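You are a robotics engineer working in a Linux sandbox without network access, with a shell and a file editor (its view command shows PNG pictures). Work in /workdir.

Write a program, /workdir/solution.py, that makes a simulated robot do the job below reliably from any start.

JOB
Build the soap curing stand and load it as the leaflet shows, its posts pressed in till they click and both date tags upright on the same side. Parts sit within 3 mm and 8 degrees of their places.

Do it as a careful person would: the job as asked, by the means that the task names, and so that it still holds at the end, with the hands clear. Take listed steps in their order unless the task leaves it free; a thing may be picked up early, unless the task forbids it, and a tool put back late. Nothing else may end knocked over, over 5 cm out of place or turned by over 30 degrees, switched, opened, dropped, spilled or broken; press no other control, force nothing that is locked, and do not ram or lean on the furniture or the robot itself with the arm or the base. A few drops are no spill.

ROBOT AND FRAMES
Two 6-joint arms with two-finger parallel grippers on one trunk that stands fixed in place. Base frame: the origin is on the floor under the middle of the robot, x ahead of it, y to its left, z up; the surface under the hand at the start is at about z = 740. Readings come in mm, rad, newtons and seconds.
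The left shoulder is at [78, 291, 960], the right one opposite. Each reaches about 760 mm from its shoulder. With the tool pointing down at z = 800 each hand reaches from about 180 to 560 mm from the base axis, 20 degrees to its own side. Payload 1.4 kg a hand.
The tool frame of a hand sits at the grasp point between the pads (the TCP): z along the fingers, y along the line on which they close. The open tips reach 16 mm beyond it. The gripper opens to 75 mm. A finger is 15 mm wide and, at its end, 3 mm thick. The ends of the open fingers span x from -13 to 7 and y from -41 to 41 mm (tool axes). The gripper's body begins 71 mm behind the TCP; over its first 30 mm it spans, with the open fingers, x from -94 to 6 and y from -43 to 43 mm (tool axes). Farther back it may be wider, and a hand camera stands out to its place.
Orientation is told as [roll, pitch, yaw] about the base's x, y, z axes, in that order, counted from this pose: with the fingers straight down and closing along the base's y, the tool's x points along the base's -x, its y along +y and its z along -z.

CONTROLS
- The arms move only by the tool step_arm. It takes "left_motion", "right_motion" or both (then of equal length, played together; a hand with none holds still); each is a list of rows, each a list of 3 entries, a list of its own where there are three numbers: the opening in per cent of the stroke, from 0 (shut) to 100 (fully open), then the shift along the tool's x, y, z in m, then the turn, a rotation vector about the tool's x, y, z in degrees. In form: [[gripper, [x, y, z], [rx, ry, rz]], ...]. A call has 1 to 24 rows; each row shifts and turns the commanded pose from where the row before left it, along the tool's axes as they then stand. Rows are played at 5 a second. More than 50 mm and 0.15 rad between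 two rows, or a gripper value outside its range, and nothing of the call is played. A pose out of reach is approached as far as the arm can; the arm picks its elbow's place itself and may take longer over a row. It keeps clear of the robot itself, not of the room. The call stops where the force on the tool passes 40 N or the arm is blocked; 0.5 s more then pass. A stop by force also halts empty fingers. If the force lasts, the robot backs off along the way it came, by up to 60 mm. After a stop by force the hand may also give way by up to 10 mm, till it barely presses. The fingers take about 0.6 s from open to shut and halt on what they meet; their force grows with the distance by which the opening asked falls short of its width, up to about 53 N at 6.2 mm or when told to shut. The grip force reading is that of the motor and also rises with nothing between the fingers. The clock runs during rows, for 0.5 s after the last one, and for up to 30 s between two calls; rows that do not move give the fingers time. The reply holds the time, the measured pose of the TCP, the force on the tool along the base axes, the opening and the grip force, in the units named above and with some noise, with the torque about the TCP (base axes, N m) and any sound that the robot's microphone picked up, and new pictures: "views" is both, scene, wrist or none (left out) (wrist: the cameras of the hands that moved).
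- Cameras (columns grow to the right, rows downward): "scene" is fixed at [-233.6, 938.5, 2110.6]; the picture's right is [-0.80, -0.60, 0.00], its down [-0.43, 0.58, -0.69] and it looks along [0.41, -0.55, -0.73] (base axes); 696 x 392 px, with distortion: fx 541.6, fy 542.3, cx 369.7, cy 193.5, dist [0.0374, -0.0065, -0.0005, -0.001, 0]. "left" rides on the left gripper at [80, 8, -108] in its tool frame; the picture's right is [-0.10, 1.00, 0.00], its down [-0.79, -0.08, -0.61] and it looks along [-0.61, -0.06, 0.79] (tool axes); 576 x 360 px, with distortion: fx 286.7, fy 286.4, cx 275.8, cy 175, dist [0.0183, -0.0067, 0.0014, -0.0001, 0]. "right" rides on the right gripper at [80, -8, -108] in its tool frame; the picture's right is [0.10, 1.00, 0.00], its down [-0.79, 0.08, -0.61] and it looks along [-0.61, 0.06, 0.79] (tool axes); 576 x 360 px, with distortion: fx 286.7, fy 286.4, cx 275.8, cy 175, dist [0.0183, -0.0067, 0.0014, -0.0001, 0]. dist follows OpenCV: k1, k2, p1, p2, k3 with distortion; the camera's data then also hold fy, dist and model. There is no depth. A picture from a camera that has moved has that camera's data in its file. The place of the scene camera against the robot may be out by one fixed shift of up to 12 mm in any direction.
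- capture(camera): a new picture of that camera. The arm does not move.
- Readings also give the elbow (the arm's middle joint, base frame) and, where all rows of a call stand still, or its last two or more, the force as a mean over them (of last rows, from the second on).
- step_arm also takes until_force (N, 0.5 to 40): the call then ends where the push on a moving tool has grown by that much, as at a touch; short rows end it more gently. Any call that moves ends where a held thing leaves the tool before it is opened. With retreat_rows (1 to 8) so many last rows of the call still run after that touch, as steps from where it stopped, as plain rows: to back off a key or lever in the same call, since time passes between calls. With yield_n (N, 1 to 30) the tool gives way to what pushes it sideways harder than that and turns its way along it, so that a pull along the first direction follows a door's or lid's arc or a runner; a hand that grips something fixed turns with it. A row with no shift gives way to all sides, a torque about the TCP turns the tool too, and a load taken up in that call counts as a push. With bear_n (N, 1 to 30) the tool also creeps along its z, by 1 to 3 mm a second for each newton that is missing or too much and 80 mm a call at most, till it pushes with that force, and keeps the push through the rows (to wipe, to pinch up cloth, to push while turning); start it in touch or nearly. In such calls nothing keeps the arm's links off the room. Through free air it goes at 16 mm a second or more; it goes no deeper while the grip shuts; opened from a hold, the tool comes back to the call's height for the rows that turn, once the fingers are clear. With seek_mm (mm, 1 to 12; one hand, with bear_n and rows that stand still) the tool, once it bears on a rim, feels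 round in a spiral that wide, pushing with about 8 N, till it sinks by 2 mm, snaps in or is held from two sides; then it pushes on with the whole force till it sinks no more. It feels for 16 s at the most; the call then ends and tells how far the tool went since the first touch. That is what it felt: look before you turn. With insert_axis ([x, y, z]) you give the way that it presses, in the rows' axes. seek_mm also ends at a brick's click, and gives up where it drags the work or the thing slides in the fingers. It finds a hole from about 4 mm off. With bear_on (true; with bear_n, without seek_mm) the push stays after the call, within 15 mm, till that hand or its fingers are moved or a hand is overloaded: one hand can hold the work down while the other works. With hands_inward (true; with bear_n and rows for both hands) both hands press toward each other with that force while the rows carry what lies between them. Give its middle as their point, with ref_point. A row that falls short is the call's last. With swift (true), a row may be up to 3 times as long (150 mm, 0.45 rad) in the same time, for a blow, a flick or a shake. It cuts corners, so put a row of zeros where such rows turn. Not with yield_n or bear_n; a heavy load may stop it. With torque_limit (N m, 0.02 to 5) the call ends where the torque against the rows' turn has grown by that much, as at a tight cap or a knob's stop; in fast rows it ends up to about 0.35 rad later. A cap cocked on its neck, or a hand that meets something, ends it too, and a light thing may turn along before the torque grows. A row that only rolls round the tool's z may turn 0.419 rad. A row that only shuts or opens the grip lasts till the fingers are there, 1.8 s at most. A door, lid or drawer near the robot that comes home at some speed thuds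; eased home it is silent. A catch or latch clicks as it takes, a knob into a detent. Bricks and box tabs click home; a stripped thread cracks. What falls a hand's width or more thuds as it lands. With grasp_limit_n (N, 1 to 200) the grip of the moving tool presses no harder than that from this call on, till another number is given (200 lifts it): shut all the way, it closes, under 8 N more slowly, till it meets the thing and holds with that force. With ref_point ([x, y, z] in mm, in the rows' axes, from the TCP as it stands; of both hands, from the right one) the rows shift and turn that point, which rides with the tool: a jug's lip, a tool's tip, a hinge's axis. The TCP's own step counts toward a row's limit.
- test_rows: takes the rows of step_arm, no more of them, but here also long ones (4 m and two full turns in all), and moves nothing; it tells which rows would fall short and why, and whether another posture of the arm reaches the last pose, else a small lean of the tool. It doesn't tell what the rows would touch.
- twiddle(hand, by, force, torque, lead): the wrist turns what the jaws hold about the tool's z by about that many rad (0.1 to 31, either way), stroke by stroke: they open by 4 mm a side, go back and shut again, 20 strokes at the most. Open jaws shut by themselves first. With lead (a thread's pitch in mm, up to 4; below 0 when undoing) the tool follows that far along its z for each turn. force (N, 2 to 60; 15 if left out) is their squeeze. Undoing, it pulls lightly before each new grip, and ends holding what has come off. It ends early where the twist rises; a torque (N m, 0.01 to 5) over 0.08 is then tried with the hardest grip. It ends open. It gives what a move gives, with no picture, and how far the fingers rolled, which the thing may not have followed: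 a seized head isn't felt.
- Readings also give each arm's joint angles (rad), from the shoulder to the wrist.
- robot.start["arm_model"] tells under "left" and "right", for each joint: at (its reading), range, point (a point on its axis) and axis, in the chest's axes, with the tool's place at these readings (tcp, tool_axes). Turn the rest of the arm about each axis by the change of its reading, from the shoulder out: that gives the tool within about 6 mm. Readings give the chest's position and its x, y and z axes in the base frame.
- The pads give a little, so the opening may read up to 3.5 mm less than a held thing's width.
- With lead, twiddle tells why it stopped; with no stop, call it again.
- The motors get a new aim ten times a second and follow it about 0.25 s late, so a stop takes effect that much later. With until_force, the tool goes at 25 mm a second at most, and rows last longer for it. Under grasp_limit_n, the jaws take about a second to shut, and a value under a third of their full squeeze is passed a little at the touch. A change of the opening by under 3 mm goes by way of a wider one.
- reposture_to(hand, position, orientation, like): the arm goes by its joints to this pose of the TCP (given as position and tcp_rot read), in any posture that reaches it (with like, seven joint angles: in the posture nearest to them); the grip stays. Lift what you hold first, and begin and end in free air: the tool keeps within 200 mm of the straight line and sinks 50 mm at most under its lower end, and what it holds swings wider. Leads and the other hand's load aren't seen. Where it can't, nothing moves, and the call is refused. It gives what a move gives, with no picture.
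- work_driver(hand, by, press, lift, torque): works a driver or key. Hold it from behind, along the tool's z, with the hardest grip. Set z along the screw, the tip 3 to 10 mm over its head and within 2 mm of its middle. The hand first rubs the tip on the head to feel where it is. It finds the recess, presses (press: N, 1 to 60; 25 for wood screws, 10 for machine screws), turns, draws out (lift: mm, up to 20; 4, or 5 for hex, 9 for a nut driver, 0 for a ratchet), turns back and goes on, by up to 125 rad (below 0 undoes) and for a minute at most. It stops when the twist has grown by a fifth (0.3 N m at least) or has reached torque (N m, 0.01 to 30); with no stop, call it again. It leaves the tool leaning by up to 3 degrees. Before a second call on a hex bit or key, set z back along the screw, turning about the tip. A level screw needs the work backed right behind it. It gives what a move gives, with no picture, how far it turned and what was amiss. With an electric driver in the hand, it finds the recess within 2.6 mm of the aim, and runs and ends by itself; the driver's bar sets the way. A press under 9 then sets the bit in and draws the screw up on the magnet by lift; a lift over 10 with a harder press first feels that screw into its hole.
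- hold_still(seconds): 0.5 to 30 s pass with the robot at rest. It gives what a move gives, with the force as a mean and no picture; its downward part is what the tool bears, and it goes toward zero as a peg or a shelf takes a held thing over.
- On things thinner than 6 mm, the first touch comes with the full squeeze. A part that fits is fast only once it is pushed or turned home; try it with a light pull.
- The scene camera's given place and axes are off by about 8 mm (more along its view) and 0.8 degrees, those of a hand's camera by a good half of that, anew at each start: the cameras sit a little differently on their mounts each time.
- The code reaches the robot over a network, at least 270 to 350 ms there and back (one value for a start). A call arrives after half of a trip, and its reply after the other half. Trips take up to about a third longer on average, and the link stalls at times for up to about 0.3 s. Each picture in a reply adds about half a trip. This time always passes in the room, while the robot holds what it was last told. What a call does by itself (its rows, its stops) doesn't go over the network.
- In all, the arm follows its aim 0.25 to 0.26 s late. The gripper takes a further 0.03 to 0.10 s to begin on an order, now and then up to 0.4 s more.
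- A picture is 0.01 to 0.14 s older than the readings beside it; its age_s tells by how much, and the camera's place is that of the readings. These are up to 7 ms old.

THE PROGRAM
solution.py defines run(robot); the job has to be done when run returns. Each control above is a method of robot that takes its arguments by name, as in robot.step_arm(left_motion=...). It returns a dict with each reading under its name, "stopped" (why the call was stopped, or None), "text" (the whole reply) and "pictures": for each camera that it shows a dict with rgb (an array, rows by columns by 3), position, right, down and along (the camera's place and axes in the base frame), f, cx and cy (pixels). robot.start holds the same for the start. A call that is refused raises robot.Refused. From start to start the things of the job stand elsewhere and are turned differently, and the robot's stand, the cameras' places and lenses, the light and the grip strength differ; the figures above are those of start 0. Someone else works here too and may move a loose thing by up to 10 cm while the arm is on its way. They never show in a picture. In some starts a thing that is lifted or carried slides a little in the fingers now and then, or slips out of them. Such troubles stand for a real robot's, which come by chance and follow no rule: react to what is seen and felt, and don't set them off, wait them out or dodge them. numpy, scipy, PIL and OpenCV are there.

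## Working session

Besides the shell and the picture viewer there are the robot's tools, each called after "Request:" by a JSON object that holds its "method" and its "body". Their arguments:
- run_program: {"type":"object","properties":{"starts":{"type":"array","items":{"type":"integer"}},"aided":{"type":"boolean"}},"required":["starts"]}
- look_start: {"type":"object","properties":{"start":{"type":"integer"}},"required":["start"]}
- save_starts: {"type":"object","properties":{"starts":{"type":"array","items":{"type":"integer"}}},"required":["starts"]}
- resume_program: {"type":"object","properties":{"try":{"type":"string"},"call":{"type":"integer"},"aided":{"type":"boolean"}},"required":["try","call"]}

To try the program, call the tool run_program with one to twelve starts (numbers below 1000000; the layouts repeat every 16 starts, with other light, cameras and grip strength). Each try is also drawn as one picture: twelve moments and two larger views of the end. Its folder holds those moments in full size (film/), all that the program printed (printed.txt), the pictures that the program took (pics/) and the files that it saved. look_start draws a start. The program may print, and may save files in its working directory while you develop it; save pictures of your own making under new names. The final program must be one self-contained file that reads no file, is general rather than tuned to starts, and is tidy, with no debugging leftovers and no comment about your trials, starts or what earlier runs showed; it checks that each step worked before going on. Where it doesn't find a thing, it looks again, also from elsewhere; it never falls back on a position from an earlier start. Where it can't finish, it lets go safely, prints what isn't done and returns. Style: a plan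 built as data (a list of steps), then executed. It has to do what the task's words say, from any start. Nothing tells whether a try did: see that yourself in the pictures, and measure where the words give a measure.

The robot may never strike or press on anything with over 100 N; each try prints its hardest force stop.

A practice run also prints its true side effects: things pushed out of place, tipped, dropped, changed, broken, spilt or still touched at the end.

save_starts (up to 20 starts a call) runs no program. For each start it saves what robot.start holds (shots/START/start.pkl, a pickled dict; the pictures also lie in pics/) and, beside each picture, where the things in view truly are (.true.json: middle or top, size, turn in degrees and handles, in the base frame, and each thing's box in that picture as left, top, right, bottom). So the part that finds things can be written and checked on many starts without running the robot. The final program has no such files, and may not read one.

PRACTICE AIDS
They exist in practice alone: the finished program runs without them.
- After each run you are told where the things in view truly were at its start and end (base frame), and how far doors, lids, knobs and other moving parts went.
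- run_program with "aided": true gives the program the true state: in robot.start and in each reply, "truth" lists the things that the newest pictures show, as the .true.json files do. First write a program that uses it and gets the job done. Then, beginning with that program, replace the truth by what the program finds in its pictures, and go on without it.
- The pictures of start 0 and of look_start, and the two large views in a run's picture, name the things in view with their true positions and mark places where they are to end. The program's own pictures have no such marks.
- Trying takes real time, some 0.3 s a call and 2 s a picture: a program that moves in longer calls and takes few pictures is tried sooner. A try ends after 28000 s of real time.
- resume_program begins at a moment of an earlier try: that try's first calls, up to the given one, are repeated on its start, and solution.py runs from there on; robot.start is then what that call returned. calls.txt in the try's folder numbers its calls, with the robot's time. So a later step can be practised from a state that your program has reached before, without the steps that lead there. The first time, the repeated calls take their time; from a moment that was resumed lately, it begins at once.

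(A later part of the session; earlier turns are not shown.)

```bash
cd /workdir && cat src/80_job.py
```

```text
# ------------------------------------------------------------------------- moving things

SQUEEZE = {"soap": 25, "tag": 40, "post": 50, "deck": 50}
# How exactly a thing has to meet its seat, along its x and y axes, and how deep the seats are.
PLAY = {"soap": (0.8, 0.8), "tag": (0.5, 1.6), "post": (0.6, 0.6), "deck": (1.2, 1.2)}
SEAT_DEPTH, ABOVE_SOAPS = 12.0, 58.0
# Slips in the fingers to look for while less than a share of the edges agrees: down, ahead and round.
SLIPS = ((0.8, (0, 6, 12, 18, -6), (0,), (0, 9, -9, 18, -18)),
         (0.6, (-10, 0, 10, 20), (-24, -12, 0, 12, 24), range(-48, 49, 12)))
TABLE_PRESS, PATIENCE = 7.0, 14


class Handling:
    """One move: takes a thing and leaves it in its seat, or on the table."""

    def __init__(self, scene, move):
        self.scene, self.move, self.arm, self.thing = scene, move, move.arm, move.thing
        self.target, self.anchor, self.depth = move.target, move.arm.hold, SEAT_DEPTH
        self.between_soaps = bool(move.seat) and move.thing.kind == "tag"
        if move.seat:
            self.tray = scene.trays[move.seat.tray]
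            self.in_tray = inverse(self.tray.pose) @ move.target
            self.depth -= self.in_tray[2, 3] - move.seat.offset[2]

    def carry_out(self):
        """The deck hides the base once it is held, so the base is sighted before."""
        if self.move.grasp.width == 0:
            self.drag()
            return
        if self.thing.kind == "deck" and self.move.seat and not self.arm.load:
            self.scene.go(self.arm, shift(LIFT * Z) @ self.target @ self.move.grasp.pose)
            self.aim(self.arm.look())
        if self.arm.load or self.take():
            self.scene.go(self.arm, self.lookout())
            if self.move.seat:
                self.insert()
            else:
                self.lower()
            self.leave()

    def grasp_pose(self):
        return swung(self.thing.pose, self.move.askew) @ self.move.grasp.pose

    def widest_opening(self):
        """The fingers open wider than they must where there is room."""
        least, obstacles = opening_for(self.move.grasp.width, self.move.askew), self.scene.obstacles(self.thing)
        joints = self.arm.solve(approach_poses(self.grasp_pose())[:3])[0]
        gaps = [obstacles.clearance(self.arm, joints, hand_balls(min(STROKE, least + more))).min() for more in (0, 6, 12)]
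        return min(STROKE, least + 6 * sum(gap > min(7, gaps[0] - 0.1) for gap in gaps[1:]))

    def approach(self, pose):
        """Moves gently to a pose. The joints' friction may stop the move, but not twice at one spot."""
        arm = self.arm
        for _ in range(4):
            before = arm.pose
            stopped = arm.slide(pose, pace=5, until_force=18)
            if apart(arm.pose, pose)[0] < 4:
                return
            if not stopped:
                arm.slide(arm.pose, onward=True)
            if apart(before, arm.pose)[0] < 3:
                break
        arm.slide(backed(arm.pose, RETREAT), pace=8)
        raise Trouble(f"the fingers met something at the {self.thing.name}")

    def take(self):
        """Grips the thing and lifts it. Returns False if it stands otherwise than the move was planned for."""
        arm, thing, grasp, planned = self.arm, self.thing, self.move.grasp, self.thing.pose
        arm.opening = self.widest_opening()
        self.scene.go(arm, backed(self.grasp_pose(), BACK_OFF))
        self.scene.confirm(arm.look(), thing)
        distance, angle = apart(planned, thing.pose)
        if distance > 9 or angle > 8:
            return False
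        if arm.opening - grasp.width < 9:
            self.approach(backed(self.grasp_pose(), 34))
            self.scene.confirm(arm.look(), thing)
            arm.settle(backed(self.grasp_pose(), 30), 16 * Z, 0.7)
        self.approach(self.grasp_pose())
        astray = difference(self.grasp_pose(), arm.pose) * (1, 0, 1, 0, 1, 0)
        if thing.kind == "tag" and grasp.width > 6:
            arm.slide(shift(-TABLE_PRESS * Z) @ self.grasp_pose(), pace=3)
            astray = np.zeros(6)
        arm.grip(0, SQUEEZE[thing.kind])
        if not max(0.8, grasp.width - 4.5) < arm.width < grasp.width + 3:
            arm.grip(opening_for(grasp.width, self.move.askew))
            arm.slide(backed(arm.pose, BACK_OFF), pace=10)
            self.scene.mislay(thing)
            raise Trouble(f"the {thing.name} was not gripped well")
        self.anchor = inverse(grasp.pose @ twist(astray))
        arm.load, arm.hold, arm.span = thing, self.anchor, arm.width
        thing.seat, thing.vouched, thing.has_lain = None, False, thing.has_lain or thing.pose[2, 2] < 0.8
        arm.slide(shift(LIFT * Z) @ arm.pose, pace=7)
        return True

    def sight_load(self, picture):
        """Finds how the thing sits in the fingers, in which it may have slid or swung."""
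        arm, thing, tool = self.arm, self.thing, picture.tool
        model, held = Thing(thing.kind, thing.colour, None, gripped=True), tool @ self.anchor
        prior, reaches = spread((2, 0.5, 2), (1, 2, 1), tool[:3, :3]), (8, 6, 4, 3, 2, 2)
        near = [other for other in self.scene.others(thing) if other.kind in TRAY_TOP or other.seat]
        ahead = unit(np.cross(tool[:3, 1], Z))

        def worth(fit):
            model.pose, (distance, angle) = fit.pose, apart(held, fit.pose)
            change = np.clip(2 * distance + angle - 4, 0, 10) + 0.25 * distance + 0.8 * angle
            return 130 * fit.support / (fit.samples + 10) + 40 * filling([picture], model, near) - change

        fit = fit_edges([picture], model, held, prior, reaches, near)
        in_view = fit.samples > 22
        for enough, *slips in SLIPS:
            if in_view and share(fit) < enough - 0.2 * (thing.kind == "deck"):
                starts = [shift(side * ahead - drop * Z) @ tool @ turn(Y, swing) @ self.anchor
                          for drop, side, swing in itertools.product(*slips)]
                fit = max([fit] + [fit_edges([picture], model, start, prior, reaches, near) for start in starts], key=worth)
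        if in_view and share(fit) > 0.36:
            if max(apart(held, fit.pose)) > 3:
                fit = fit_edges([picture], model, fit.pose, prior, reaches[2:], near)
                self.anchor = inverse(tool) @ fit.pose
            arm.hold = inverse(tool) @ fit.pose
        thing.pose = tool @ arm.hold
        return fit

    def aim(self, picture):
        """Finds the seat as this picture has it, if it shows enough of the tray."""
        seen = self.scene.sight_tray(picture, self.tray, self.target @ inverse(self.in_tray))
        if seen is not None:
            lengthwise = self.scene.soaps_astray(picture, self.tray, seen) if self.between_soaps else 0
            self.target = seen @ shift(lengthwise * Y) @ self.in_tray
        return seen is not None

    def sight(self):
        """Looks at load and seat. A tag's corners only show from above the soaps."""
        picture = self.arm.look()
        self.thing.pose = picture.tool @ self.arm.hold
        if not self.between_soaps or self.height() > ABOVE_SOAPS - 14:
            self.sight_load(picture)
        if self.move.seat and self.thing.kind != "deck":
            self.aim(picture)

    def tool_at(self, height, offset=(0, 0)):
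        """The tool's pose when the thing is so high above its target."""
        return shift(np.r_[offset, height]) @ self.target @ inverse(self.arm.hold)

    def height(self):
        return (self.arm.pose @ self.arm.hold)[2, 3] - self.target[2, 3]

    def sink(self, height):
        """Moves straight down or up to a height. Returns how far the thing stays above it."""
        arm = self.arm
        aimed = (arm.aim @ arm.hold)[2, 3] - self.target[2, 3]
        arm.slide(shift((height - aimed) * Z) @ arm.aim, pace=3.5, onward=True)
        return self.height() - height

    def lookout(self):
        """The tool's pose for the first look. Above the soaps it is drawn in a little if the arm is at its limit."""
        if not self.between_soaps:
            return self.tool_at(LIFT)
        room = self.arm.solve(self.tool_at(ABOVE_SOAPS))[1]
        return self.tool_at(ABOVE_SOAPS, (np.clip(room - 14, -10, 0), 0))

    def check_room(self):
        """Makes sure that the hand can still bring the thing to its target, as it now holds it."""
        joints, room = self.arm.solve(np.array([self.tool_at(0), self.tool_at(LIFT)]))
        gap = self.scene.obstacles(self.thing).clearance(self.arm, joints, hand_balls(self.arm.width)).min()
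        if room.min() < -6 or gap < -3:
            self.sink(max(LIFT, self.height()))
            raise Trouble(f"the {self.thing.name} has moved too far in the fingers")

    def line_up(self):
        """Brings the thing upright above its target, however it has come to sit in the fingers."""
        if self.between_soaps:
            if self.height() < ABOVE_SOAPS - 14:
                self.arm.slide(self.lookout(), pace=6)
            self.sight()
            self.check_room()
            self.arm.settle(shift(-4 * Z) @ self.lookout(), self.foot(), 1.5)
            self.arm.slide(self.tool_at(LIFT), pace=5)
        for _ in range(3):
            self.sight()
            distance, angle = apart(self.tool_at(self.height()), self.arm.pose)
            if distance < 6 and angle < 4:
                return
            self.check_room()
            if self.height() < LIFT - 10:
                self.sink(LIFT)
            self.arm.slide(self.tool_at(LIFT - 4), pace=6)

    def foot(self):
        """The lowest point of the held thing, in the tool frame."""
        return carry(self.arm.hold, -FOOT[self.thing.kind] * self.target[2, :3])

    def insert(self):
        """Lowers the thing into its seat. Where it meets the rim, it looks again and tries beside."""
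        arm, thing, play = self.arm, self.thing, PLAY[self.thing.kind]
        self.line_up()
        for attempt in range(18):
            offset = self.target[:2, :2] @ (spokes(8)[attempt * 3 % 8, :2] * play) * max(0, attempt - 1) ** 0.5
            arm.settle(self.tool_at(self.depth + 3.5, offset), self.foot(), np.mean(play))
            if self.push_home():
                self.check_click()
                return
            self.sink(self.depth + 4)
            if attempt % 4 == 3 or max(apart(self.tool_at(self.height(), offset), arm.pose)) > 6:
                self.sink(LIFT)
                self.line_up()
        self.sink(LIFT)
        raise Trouble(f"the {thing.name} does not go into its place")

    def push_home(self):
        """Lowers the thing by steps. Where it stays behind, a look tells the rim from the seat.

        A post has to click, or to stand the hardest push at its full depth.
        """
        arm, post = self.arm, self.thing.kind == "post"
        arm.heard = ""
        for height in self.depth - np.array((5, 10, 15, 21, 27) if post else (5, 10, 15, 19)):
            self.sink(height)
            if post and "snap" in arm.heard:
                return True
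            if self.height() > max(height, 0) + 2.8:
                self.sight()
                if self.height() > (0.55 if self.between_soaps else 0.7) * self.depth:
                    return False
            if height < 0 and self.height() < 0.3 * self.depth and not post:
                break
        if not post:
            self.sight()
        return self.height() < 1 + self.depth / 4 and apart(self.target, arm.pose @ arm.hold)[1] < 6

    def check_click(self):
        """A post that has lain and goes in without a click is the wrong way up. It is drawn out again."""
        arm, thing = self.arm, self.thing
        if thing.kind == "post" and thing.has_lain and "snap" not in arm.heard:
            self.sink(LIFT)
            arm.hold = arm.hold @ turn(X, 180)
            raise Trouble("the post gives no click")
        self.scene.pressed.add(self.move.seat)

    def lower(self):
        """Lowers the thing till the table bears it."""
        self.line_up()
        for height in (3, -3, -7, -11):
            if self.sink(height) > 2.5 and height < 0:
                break

    def leave(self):
        """Lets go, backs off and checks that the thing stands as it should."""
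        arm, thing, seat = self.arm, self.thing, self.move.seat
        if (arm.pose - arm.aim)[2, 3] > 4.5:
            self.sink(self.height() - 2)
        thing.pose, thing.seat, arm.load = arm.pose @ arm.hold, seat, None
        if seat:
            self.scene.snap(thing, seat)
            self.target = self.target @ inverse(self.in_tray) @ inverse(self.tray.pose) @ thing.pose
            self.in_tray = inverse(self.tray.pose) @ thing.pose
        arm.grip(release_for(self.move.grasp.width))
        arm.slide(backed(arm.pose, RETREAT), pace=8)
        picture = arm.look()
        if not seat:
            self.scene.confirm(picture, thing)
            return
        if thing.kind != "deck":
            self.aim(picture)
        fit = fit_edges([picture], thing, self.target, spread(2, 2), (6, 4, 3, 2, 2), self.scene.others(thing))
        if share(fit) < 0.45 or not self.scene.sits(Thing(thing.kind, thing.colour, fit.pose), seat, self.target):
            self.scene.inspect([thing])
        self.tray.vouched = False
        if not thing.seat:
            raise Trouble(f"the {thing.name} does not sit in its place")

    def drag(self):
        """Presses the fingertips on the thing and draws it along. A standing soap falls over by that."""
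        arm, thing = self.arm, self.thing
        way = shift(self.target[:3, 3] - thing.position)
        arm.opening = 0
        self.scene.go(arm, backed(self.grasp_pose(), BACK_OFF))
        self.scene.confirm(arm.look(), thing)
        self.approach(shift(8 * Z) @ self.grasp_pose())
        arm.slide(shift(-TABLE_PRESS * Z) @ self.grasp_pose(), pace=4)
        arm.slide(way @ arm.aim, pace=4, onward=True)
        arm.slide(shift(LIFT * Z) @ arm.pose, pace=8)
        thing.pose, thing.failures, thing.vouched = way @ thing.pose, [], False
        self.scene.mislay(thing)


class Job:
    """Works through the steps of a plan."""

    def __init__(self, robot, plan):
        self.scene = Scene(robot, [seat for step in plan for seat in step.seats])
        self.troubles = (Trouble, robot.Refused)

    def open_seats(self, *steps):
        """The empty seats of the first of these steps that has any."""
        for step in steps:
            seats = [seat for seat in step.seats if all(thing.seat != seat for thing in self.scene.things)]
            if seats:
                return seats
        return []

    def planner(self, thing, without=()):
        scene = self.scene
        return Planner(scene.arms, scene.table, thing, [other for other in scene.others(thing) if other not in without])

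    def next_move(self, seats):
        """Shares the loose things out among the seats and chooses the move to make first."""
        scene, pairs, direct = self.scene, [], {}
        for arm in scene.arms:
            if arm.load:
                return self.onward_move(arm, seats)
        for kind, colour in sorted({seat[:2] for seat in seats}):
            own = [seat for seat in seats if seat[:2] == (kind, colour)]
            loose = [thing for thing in scene.things if (thing.kind, thing.colour, thing.seat) == (kind, colour, None)]
            for thing in loose:
                planner = self.planner(thing)
                for seat in own:
                    move = planner.move_to(seat, scene.seat_pose(seat), scene.active, True)
                    far = 8 + norm(thing.position - scene.seat_pose(seat)[:3, 3]) / 300
                    direct[thing, seat] = (move.cost if move else far), move
            pairs += min((list(zip(things, own)) for things in itertools.permutations(loose, len(own))),
                         key=lambda share_out: sum(direct[pair][0] for pair in share_out))
        # Far posts go in first, since near ones would be in the way.
        pairs.sort(key=lambda pair: direct[pair][0] - (pair[1].kind == "post") * scene.seat_pose(pair[1])[0, 3] / 25)
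        for thing, seat in pairs:
            cost, move = direct[thing, seat]
            if cost > REGRASP_COST:
                move = self.planner(thing).move_to(seat, scene.seat_pose(seat), scene.active, False)
            if len(thing.failures) > 3:
                move = self.planner(thing).drag_nearer() or move
            if move:
                return move
        for thing, seat in pairs:
            move = self.clearing_move(thing, seat) or self.planner(thing).drag_nearer()
            if move:
                return move
        scene.inspect([pairs[0][0]])
        raise Trouble(f"the {pairs[0][0].name} can't be taken")

    def onward_move(self, arm, seats):
        """A move for a thing that is still held: to a seat, or else to the table for a new grip."""
        scene, thing = self.scene, arm.load
        thing.pose = arm.pose @ arm.hold
        planner = self.planner(thing)
        move = cheapest(planner.move_to(seat, scene.seat_pose(seat), arm, True)
                        for seat in seats if seat[:2] == (thing.kind, thing.colour))
        if move is None or thing.kind in ("soap", "deck") and len(thing.failures) % 2 == 0:
            move = planner.move_aside() or move or planner.move_aside(anyhow=True)
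        if move is None:
            raise Trouble(f"there is no place for the {thing.name}")
        return move

    def clearing_move(self, thing, seat):
        """A move that takes away a loose soap which leaves the thing or the hand no room."""
        scene = self.scene
        loose = [other for other in scene.others(thing) if other.kind == "soap" and not other.seat]
        move = self.planner(thing, loose).move_to(seat, scene.seat_pose(seat), scene.active, False)
        if move:
            tools = approach_poses(np.array([swung(thing.pose, move.askew), move.target]) @ move.grasp.pose)
            joints = move.arm.solve(tools.reshape(-1, 4, 4))[0]
            balls = hand_balls(opening_for(move.grasp.width, move.askew))
            places = [thing.position, move.target[:3, 3]]
            for other in loose:
                gap = min(Obstacles([other]).clearance(move.arm, joints, balls).min(),
                          Obstacles([other]).gaps(carry(move.target, surface_points(thing))).min())
                aside = self.planner(other).move_aside(places + [other.position]) if gap < 3 else None
                if aside:
                    return aside
        return None

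    def make(self, move):
        """Makes a move, and notes how the hand stood if it fails."""
        try:
            Handling(self.scene, move).carry_out()
        except Dropped:
            raise
        except self.troubles:
            move.thing.failures.append((move.arm, move.arm.pose))
            raise

    def attempt(self, action, *arguments):
        """The result of an action, or False if something went wrong in it."""
        try:
            return action(*arguments)
        except self.troubles as trouble:
            print(f"Trying again: {trouble}")
            if isinstance(trouble, Dropped):
                self.scene.mislay(trouble.thing)
            return False

    def advance(self, steps):
        """Makes the next move for these steps. With none left, returns whether all is seen to be well."""
        scene = self.scene
        scene.find_lost()
        if self.open_seats(*steps):
            self.make(self.next_move(self.open_seats(*steps)))
            return False
        scene.inspect([thing for thing in scene.things if thing.seat in steps[-1].seats])
        return not self.open_seats(*steps)

    def work_off(self, steps):
        """Fills the seats of the last step, and any of the steps before that have come empty."""
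        most, tries = 0, 0
        while not self.attempt(self.advance, steps):
            seated = sum(bool(thing.seat) for thing in self.scene.things)
            most, tries = max(most, seated), 0 if seated > most else tries + 1
            if tries > PATIENCE:
                raise Trouble("too many tries have failed")

    def withdraw(self):
        """Sets down what a hand may still hold, and takes the hands out of the way."""
        for arm in self.scene.arms:
            if arm.load:
                self.make(self.onward_move(arm, []))
        self.scene.park(self.scene.active)
        return True
```

```bash
cd /workdir && cat src/10_geometry.py src/20_arm.py src/25_shapes.py
```

```text
"""Builds the soap curing stand and loads it as the leaflet shows.

Lengths are in mm and poses are 4 x 4 matrices in the robot's base frame. Everything is
found with the two hand cameras. The job itself is the list PLAN at the end of the file.
"""
import functools
import itertools
from collections import namedtuple

import cv2
import numpy as np


class Trouble(Exception):
    """Something did not work as it should."""


class Dropped(Trouble):
    """A held thing has left the fingers."""

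    def __init__(self, thing):
        super().__init__(f"the {thing.name} slipped out of the fingers")
        self.thing = thing


# ------------------------------------------------------------------------------ geometry

X, Y, Z = np.eye(3)
inverse = np.linalg.inv


def norm(vectors):
    return np.linalg.norm(vectors, axis=-1)


def unit(vectors):
    return vectors / (norm(vectors)[..., None] + 1e-12)


def shift(position):
    pose = np.eye(4)
    pose[:3, 3] = position
    return pose


def twist(step):
    """The pose of a step given as three shifts and a rotation vector in rad."""
    pose = shift(step[:3])
    pose[:3, :3] = cv2.Rodrigues(np.array(step[3:], float))[0]
    return pose


def turn(axis, degrees):
    return twist(np.r_[0, 0, 0, axis * np.radians(degrees)])


def difference(start, end):
    """The step that leads from one pose to another, in the axes of the first."""
    step = inverse(start) @ end
    return np.r_[step[:3, 3], cv2.Rodrigues(step[:3, :3].copy())[0].ravel()]


def apart(first, second):
    """Distance and angle in degrees between two poses."""
    step = difference(first, second)
    return norm(step[:3]), np.degrees(norm(step[3:]))


def carry(pose, points):
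    """Points given in a frame, in the frame that its pose is given in."""
    return points @ pose[:3, :3].T + pose[:3, 3]


def heading(vector):
    return np.degrees(np.arctan2(vector[1], vector[0]))


def level(position, yaw):
    return shift(position) @ turn(Z, yaw)


def hand_pose(position, yaw=0, lean=0, roll=0):
    """Fingers down, turned by yaw; a positive lean points them away from the camera."""
    return level(position, yaw) @ turn(X, roll) @ turn(Y, 180 - lean)


def straight(start, end, pace, least=0):
    """Poses on the straight way to end, at most pace mm apart."""
    step = difference(start, end)
    count = int(max(norm(step[:3]) / pace, norm(step[3:]) * 300 / pace, least)) + 1
    return [start @ twist(step * (k + 1) / count) for k in range(count)]


# ---------------------------------------------------------------------------------- arms

UPPER_ARM, FOREARM, FOREARM_BEND = 264.0, np.hypot(60, 245), np.arctan2(60, 245)
WRIST_LINK = 74.0
WRIST_TO_TCP = np.array([44.0, 0.0, 166.3])
JOINT_LOW = np.array([-2.58, -1.535, 0.035, -1.535, 0.035, -2.059])
JOINT_HIGH = np.array([3.01, 2.059, 3.05, 1.535, 3.106, 2.059])
STROKE = 75.0
# The joints give with the posture, but only slowly: by about so many rad in a row.
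GIVE_PACE = 0.012


def spin(axis, angle):
    """Rotation matrices about a coordinate axis (0, 1, 2) for an array of angles."""
    matrix = np.zeros(np.shape(angle) + (3, 3))
    first, second = (axis + 1) % 3, (axis + 2) % 3
    matrix[..., axis, axis] = 1
    matrix[..., first, first] = matrix[..., second, second] = np.cos(angle)
    matrix[..., second, first] = np.sin(angle)
    matrix[..., first, second] = -np.sin(angle)
    return matrix


class Chain:
    """The kinematics of one arm as drawn. All methods take arrays of joints or poses."""

    def __init__(self, side):
        self.side = side
        self.shoulder = np.array([60.0, 300.0 * side, 960.0])
        self.flange = np.array([[1, 0, 0], [0, 0, -side], [0, side, 0]], float)

    def links(self, joints):
        """Elbow, end of the forearm and wrist."""
        azimuth = -self.side * joints[..., :1]
        pitch = np.cumsum(joints[..., 1:4], axis=-1) - [0, FOREARM_BEND, 0]
        lengths = np.array([UPPER_ARM, FOREARM, WRIST_LINK])
        out = 20 + np.cumsum(lengths * np.sin(pitch), axis=-1)
        up = np.cumsum(lengths * np.cos(pitch), axis=-1)
        return self.shoulder + np.stack([out * np.cos(azimuth), out * np.sin(azimuth), up], -1)

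    def forward(self, joints):
        rotation = (spin(2, -self.side * joints[..., 0]) @ spin(1, joints[..., 1:4].sum(-1))
                    @ spin(0, -self.side * joints[..., 4]) @ spin(1, joints[..., 5]) @ self.flange)
        pose = np.zeros(joints.shape[:-1] + (4, 4))
        pose[..., :3, :3] = rotation
        pose[..., :3, 3] = self.links(joints)[..., 2, :] + rotation @ WRIST_TO_TCP
        pose[..., 3, 3] = 1
        return pose

    def solve(self, pose):
        """The joints for a pose, and by how many mm the arm could stretch farther."""
        rotation = pose[..., :3, :3]
        wrist = pose[..., :3, 3] - rotation @ WRIST_TO_TCP - self.shoulder
        azimuth = np.arctan2(wrist[..., 1], wrist[..., 0])
        local = spin(2, -azimuth) @ rotation
        pitch = np.arctan2(local[..., 0, 2], local[..., 2, 2]) % (2 * np.pi)
        out = norm(wrist[..., :2]) - 20 - WRIST_LINK * np.sin(pitch)
        up = wrist[..., 2] - WRIST_LINK * np.cos(pitch)
        span = np.hypot(out, up)
        bend = np.arccos(np.clip((span ** 2 - UPPER_ARM ** 2 - FOREARM ** 2)
                                 / (2 * UPPER_ARM * FOREARM), -1, 1))
        upper = np.arctan2(out, up) - np.arctan2(FOREARM * np.sin(bend),
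                                                 UPPER_ARM + FOREARM * np.cos(bend))
        elbow = bend + FOREARM_BEND
        local = spin(1, -pitch) @ local
        swing = np.arctan2(local[..., 2, 2], -self.side * local[..., 1, 2])
        local = spin(0, self.side * swing) @ local @ self.flange.T
        joints = np.stack([-self.side * azimuth, upper, elbow, pitch - upper - elbow, swing,
                           np.arctan2(local[..., 0, 2], local[..., 0, 0])], -1)
        return joints, UPPER_ARM + FOREARM - span


def sag(joints):
    """How far the arm's own weight bends its joints, against a middling posture."""
    pitch = np.cumsum(joints[..., 1:4], axis=-1) - [0, FOREARM_BEND, 0]
    lever = np.sin(pitch)
    hand = (1.0 + 0.8 * np.sin(joints[..., 4])) * lever[..., 2]
    bent = np.zeros_like(joints)
    bent[..., 1] = 0.03 * (8.7 * lever[..., 0] + 5.2 * lever[..., 1] + hand - 10)
    bent[..., 2] = 0.2 * (5.2 * lever[..., 1] + hand - 5.5)
    bent[..., 3] = 0.35 * (hand - 0.7)
    return np.radians(bent)


class Arm:
    """One arm. Poses are true ones: the errors of its readings are taken out here.

    error holds the offsets of the six joints, the shift of the shoulder and the step by
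    which the camera sits off its mount.
    """

    def __init__(self, robot, name, side):
        self.robot, self.name, self.side = robot, name, side
        self.chain = Chain(side)
        self.error = np.zeros(15)
        self.note(robot.start)
        self.mount = inverse(self.read) @ camera_pose(robot.start["pictures"][name])
        self.fingertip = None
        self.opening, self.asked, self.aimed = self.width, self.width, self.joints
        self.load, self.hold, self.span = None, None, 0.0
        self.heard = ""

    def note(self, reply):
        roll, pitch, yaw = np.degrees(reply[self.name + "_tcp_rot"])
        self.read = (shift(reply[self.name + "_position"]) @ turn(Z, yaw) @ turn(Y, pitch)
                     @ turn(X, roll) @ turn(Y, 180))
        self.joints = self.chain.solve(self.read)[0]
        self.width = reply[self.name + "_gripper_width"]

    def true(self, joints, error=None):
        error = self.error if error is None else error
        return shift(error[6:9]) @ self.chain.forward(joints + error[:6] + sag(joints))

    def true_joints(self, joints):
        return self.chain.solve(self.true(joints))[0]

    @property
    def pose(self):
        return self.true(self.joints)

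    @property
    def aim(self):
        """The pose that the last move was meant to reach."""
        return self.true(self.aimed)

    @property
    def eye(self):
        """The camera's pose in the tool frame."""
        return self.mount @ twist(self.error[9:])

    def solve(self, pose):
        """The joint readings for true poses, and the room left (below 0: out of reach)."""
        joints, stretch = self.chain.solve(shift(-self.error[6:9]) @ pose)
        joints = joints - self.error[:6]
        joints = joints - sag(joints)
        limits = np.minimum(joints - JOINT_LOW, JOINT_HIGH - joints).min(-1)
        elbow = np.maximum(joints[..., 2] - FOREARM_BEND, 0)
        stretch = np.minimum(stretch, (UPPER_ARM + FOREARM) * (1 - np.cos(elbow / 2)))
        return joints, np.minimum(stretch - 4, 150 * (limits - 0.04))

    def send(self, steps, **options):
        """Plays steps of the tool. Returns whether the robot stopped them.

        The fingers take up a new opening only once they are well away from where they were.
        """
        gone = np.cumsum([norm(step[:3]) for step in steps])
        grips = np.clip(100 * np.where(gone < min(50, gone[-1]), self.asked, self.opening) / STROKE, 0, 100)
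        rows = [[grip, (step[:3] / 1000).tolist(), np.degrees(step[3:]).tolist()]
                for grip, step in zip(grips.tolist(), steps)]
        self.asked = self.opening
        for first in range(0, len(rows), 24):
            reply = self.robot.step_arm(**{self.name + "_motion": rows[first:first + 24]}, **options)
            self.note(reply)
            self.heard += str(reply.get("heard") or "")
            if self.load and self.width < self.span / 2:
                thing, self.load, self.aimed = self.load, None, self.joints
                thing.pose = self.pose @ self.hold
                raise Dropped(thing)
            if reply["stopped"]:
                self.aimed = self.joints
                return True
        return False

    def play(self, way, onward=False, **options):
        """Moves through a list of joint readings. Returns whether the move was stopped.

        A move starts where the arm has got to, which takes out its droop. An onward move
        starts from the last aim instead, so that pushes on something do not pile up.
        """
        poses = [self.chain.forward(self.aimed) if onward else self.read]
        corners = np.vstack([self.aimed if onward else self.joints, way])
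        for joints, give in zip(way, np.diff(self.true_joints(corners) - corners, axis=0)):
            poses += straight(poses[-1], self.chain.forward(joints), 43, abs(give).max() / GIVE_PACE)
        self.aimed = way[-1]
        return self.send([difference(*pair) for pair in zip(poses, poses[1:])], **options)

    def slide(self, pose, pace=20, onward=False, **options):
        """Moves to a pose in a straight line, by pace mm a row."""
        joints = self.solve(np.array(straight(self.aim if onward else self.pose, pose, pace)))[0]
        return self.play(joints, onward, **options)

    def settle(self, pose, point, tolerance):
        """Moves to a pose till a point of the tool frame is in its place, seen from above.

        Returns False if something keeps the tool from getting down there.
        """
        for _ in range(4):
            self.slide(pose, pace=5)
            astray = carry(self.pose, point) - carry(pose, point)
            if astray[2] > 4 or norm(astray[:2]) < tolerance:
                break
            pose = shift(max(astray[2] - 1, 0) * Z) @ pose
        return astray[2] <= 4

    def look(self):
        return Picture(self.robot.capture(camera=self.name)["pictures"][self.name], self)

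    def grip(self, opening, squeeze=None):
        self.opening = opening
        self.send([np.zeros(6)], **({} if squeeze is None else {"grasp_limit_n": squeeze}))


# -------------------------------------------------------------------------------- shapes
# An edge sample is a row of a point, the normals of its two faces and a kind.

OUTLINE, RIM, CREASE = 0, 1, 2
Shape = namedtuple("Shape", "edges boxes rounding")
TABLE_Z, MAT_Z = 740.0, 746.0
POCKETS_Y = (121.1, 78.6, 36.05, -36.05, -78.6, -121.1)
HOLES = {"back left": (34, 162.1), "back right": (34, -162.1),
         "front left": (-34, 162.1), "front right": (-34, -162.1)}
SLOT_X, POCKET_DEPTH, SLOT_DEPTH = -36.1, 12.0, 12.0
TRAY_TOP = {"base": 30.0, "deck": 20.0}
PLATE_TOP = {"base": 18.0, "deck": 8.0}
SOAP_HALF, TAG_HALF = np.array([35.0, 11.0, 25.0]), np.array([1.5, 20.0, 20.0])
POST_BODY, POST_PEG = 82.0, 12.0
# The deck's handle without its ends, which a finger may brush.
HANDLE_HALF = np.array([20.0, 5.0, 19.0])
CORNERS = np.array(list(itertools.product((-1, 1), repeat=3)))


def edge(start, end, face, other, kind, spacing, least=1):
    start, end = np.array(start, float), np.array(end, float)
    length = norm(end - start)
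    count = max(least, int(length / spacing))
    margin = min(1.0 / length, 0.5)
    along = margin + (np.arange(count) + 0.5) / count * (1 - 2 * margin)
    return np.c_[start + (end - start) * along[:, None], np.tile(np.r_[face, other, kind], (count, 1))]


def box_edges(centre, half, spacing):
    found = []
    for k, a, b in itertools.product(range(3), (-1, 1), (-1, 1)):
        along, face, other = np.eye(3)[k], a * np.eye(3)[k - 1], b * np.eye(3)[k - 2]
        middle = centre + (face + other) * half
        found.append(edge(middle - along * half, middle + along * half, face, other, OUTLINE, spacing,
                          least=12 if along @ half > 9 else 3))
    return np.vstack(found)


def recess_edges(centre, half, spacing):
    return np.vstack([edge(centre + (out - along) * half, centre + (out + along) * half, Z, -out, RIM, spacing)
                      for out, along in ((X, Y), (-X, Y), (Y, X), (-Y, X))])


def spokes(count):
    angle = np.arange(count) * 2 * np.pi / count
    return np.c_[np.cos(angle), np.sin(angle), np.zeros(count)]


def tray_shape(name):
    plate, top = PLATE_TOP[name], TRAY_TOP[name]
    boxes = [(plate / 2 * Z, np.array([50, 178, plate / 2])), (top / 2 * Z, np.array([46, 141, top / 2]))]
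    edges = [box_edges(centre, half, 8) for centre, half in boxes]
    edges += [recess_edges(np.array([0, y, top]), np.array([36.3, 12.3, 0]), 5.5) for y in POCKETS_Y]
    edges.append(recess_edges(np.array([SLOT_X, 0, top]), np.array([2.1, 21, 0]), 4))
    for x, y in HOLES.values():
        out = spokes(20)
        edges.append(np.c_[[x, y, plate] + out * (6.0 if name == "deck" else 5.4),
                           np.tile(Z, (20, 1)), -out, np.full(20, RIM)])
    if name == "deck":
        boxes.append((39 * Z, HANDLE_HALF))
    return Shape(np.vstack(edges), boxes, 0.0)


def block_shape(half, rounding, spacing):
    return Shape(box_edges(np.zeros(3), half - rounding, spacing), [(np.zeros(3), half)], rounding)


def post_shape():
    """A post about its middle: chamfered peg below, pointed peg above."""
    end = POST_BODY / 2
    parts = [[(0, -end - POST_PEG), (3.6, -end - POST_PEG), (5, -end - POST_PEG + 2), (5, -end)],
             [(0, -end), (9, -end), (9, end), (0, end)],
             [(5, end), (5, end + 7), (2.8, end + POST_PEG), (0, end + POST_PEG)]]
    edges = []
    for part, out in itertools.product(parts, spokes(16)):
        sides = [carry(turn(Z, half), out) for half in (-11.25, 11.25)]
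        before = None
        for (r0, z0), (r1, z1) in zip(part, part[1:]):
            face, *facets = (unit(radial * (z1 - z0) - Z * (r1 - r0)) for radial in [out] + sides)
            if z1 > z0:
                edges.append(edge(out * r0 + Z * z0, out * r1 + Z * z1, *facets, OUTLINE, 4 if r0 > 8 else 1.6))
            if before is not None:
                edges.append(np.r_[out * r0 + Z * z0, before, face, OUTLINE][None])
            before = face
    boxes = [(np.zeros(3), np.array([7.0, 8.5, end])), (np.zeros(3), np.array([2.0, 2.5, end + POST_PEG]))]
    return Shape(np.vstack(edges), boxes, 0.0)


SHAPES = {"base": tray_shape("base"), "deck": tray_shape("deck"), "post": post_shape(),
          "soap": block_shape(SOAP_HALF, 1.2, 4.5), "tag": block_shape(TAG_HALF, 0.3, 2.5)}


def finger_points(opening):
    """Points on the outlines of both fingers, in the tool frame."""
    points = []
    for z, thickness in ((16, 2.5), (6, 3.5), (-4, 5), (-15, 6.7), (-27, 12), (-40, 18), (-53, 24), (-71, 24)):
        far = -7 - (16 - z)
        for x in np.linspace(7.5, far, 2 + int((16 - z) / 17)):
            points += [(x, side * (opening / 2 + out), z) for side in (-1, 1) for out in (0, thickness)]
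    return np.array(points)


class Thing:
    """A part of the job: its kind (a key of SHAPES), colour and last known pose.

    vouched tells that it was doubted, but several pictures have just shown it in its place.
    """

    def __init__(self, kind, colour, pose, gripped=False):
        self.kind, self.colour, self.pose, self.gripped = kind, colour, pose, gripped
        self.shape = SHAPES[kind]
        self.seat, self.failures, self.vouched, self.has_lain = None, [], False, False

    @property
    def position(self):
        return self.pose[:3, 3]

    @property
    def name(self):
        return f"{self.colour} {self.kind}" if self.kind in ("soap", "tag") else self.kind

    def covers(self, points, margin):
        """Which points lie above or below the thing, or within a margin of it."""
        corners = np.vstack([centre + half * CORNERS for centre, half in self.shape.boxes])
        middle, size, yaw = cv2.minAreaRect(carry(self.pose, corners)[:, :2].astype(np.float32))
        local = (points[..., :2] - middle) @ turn(Z, yaw)[:2, :2]
        return np.all(abs(local) < np.array(size) / 2 + margin, -1)
```

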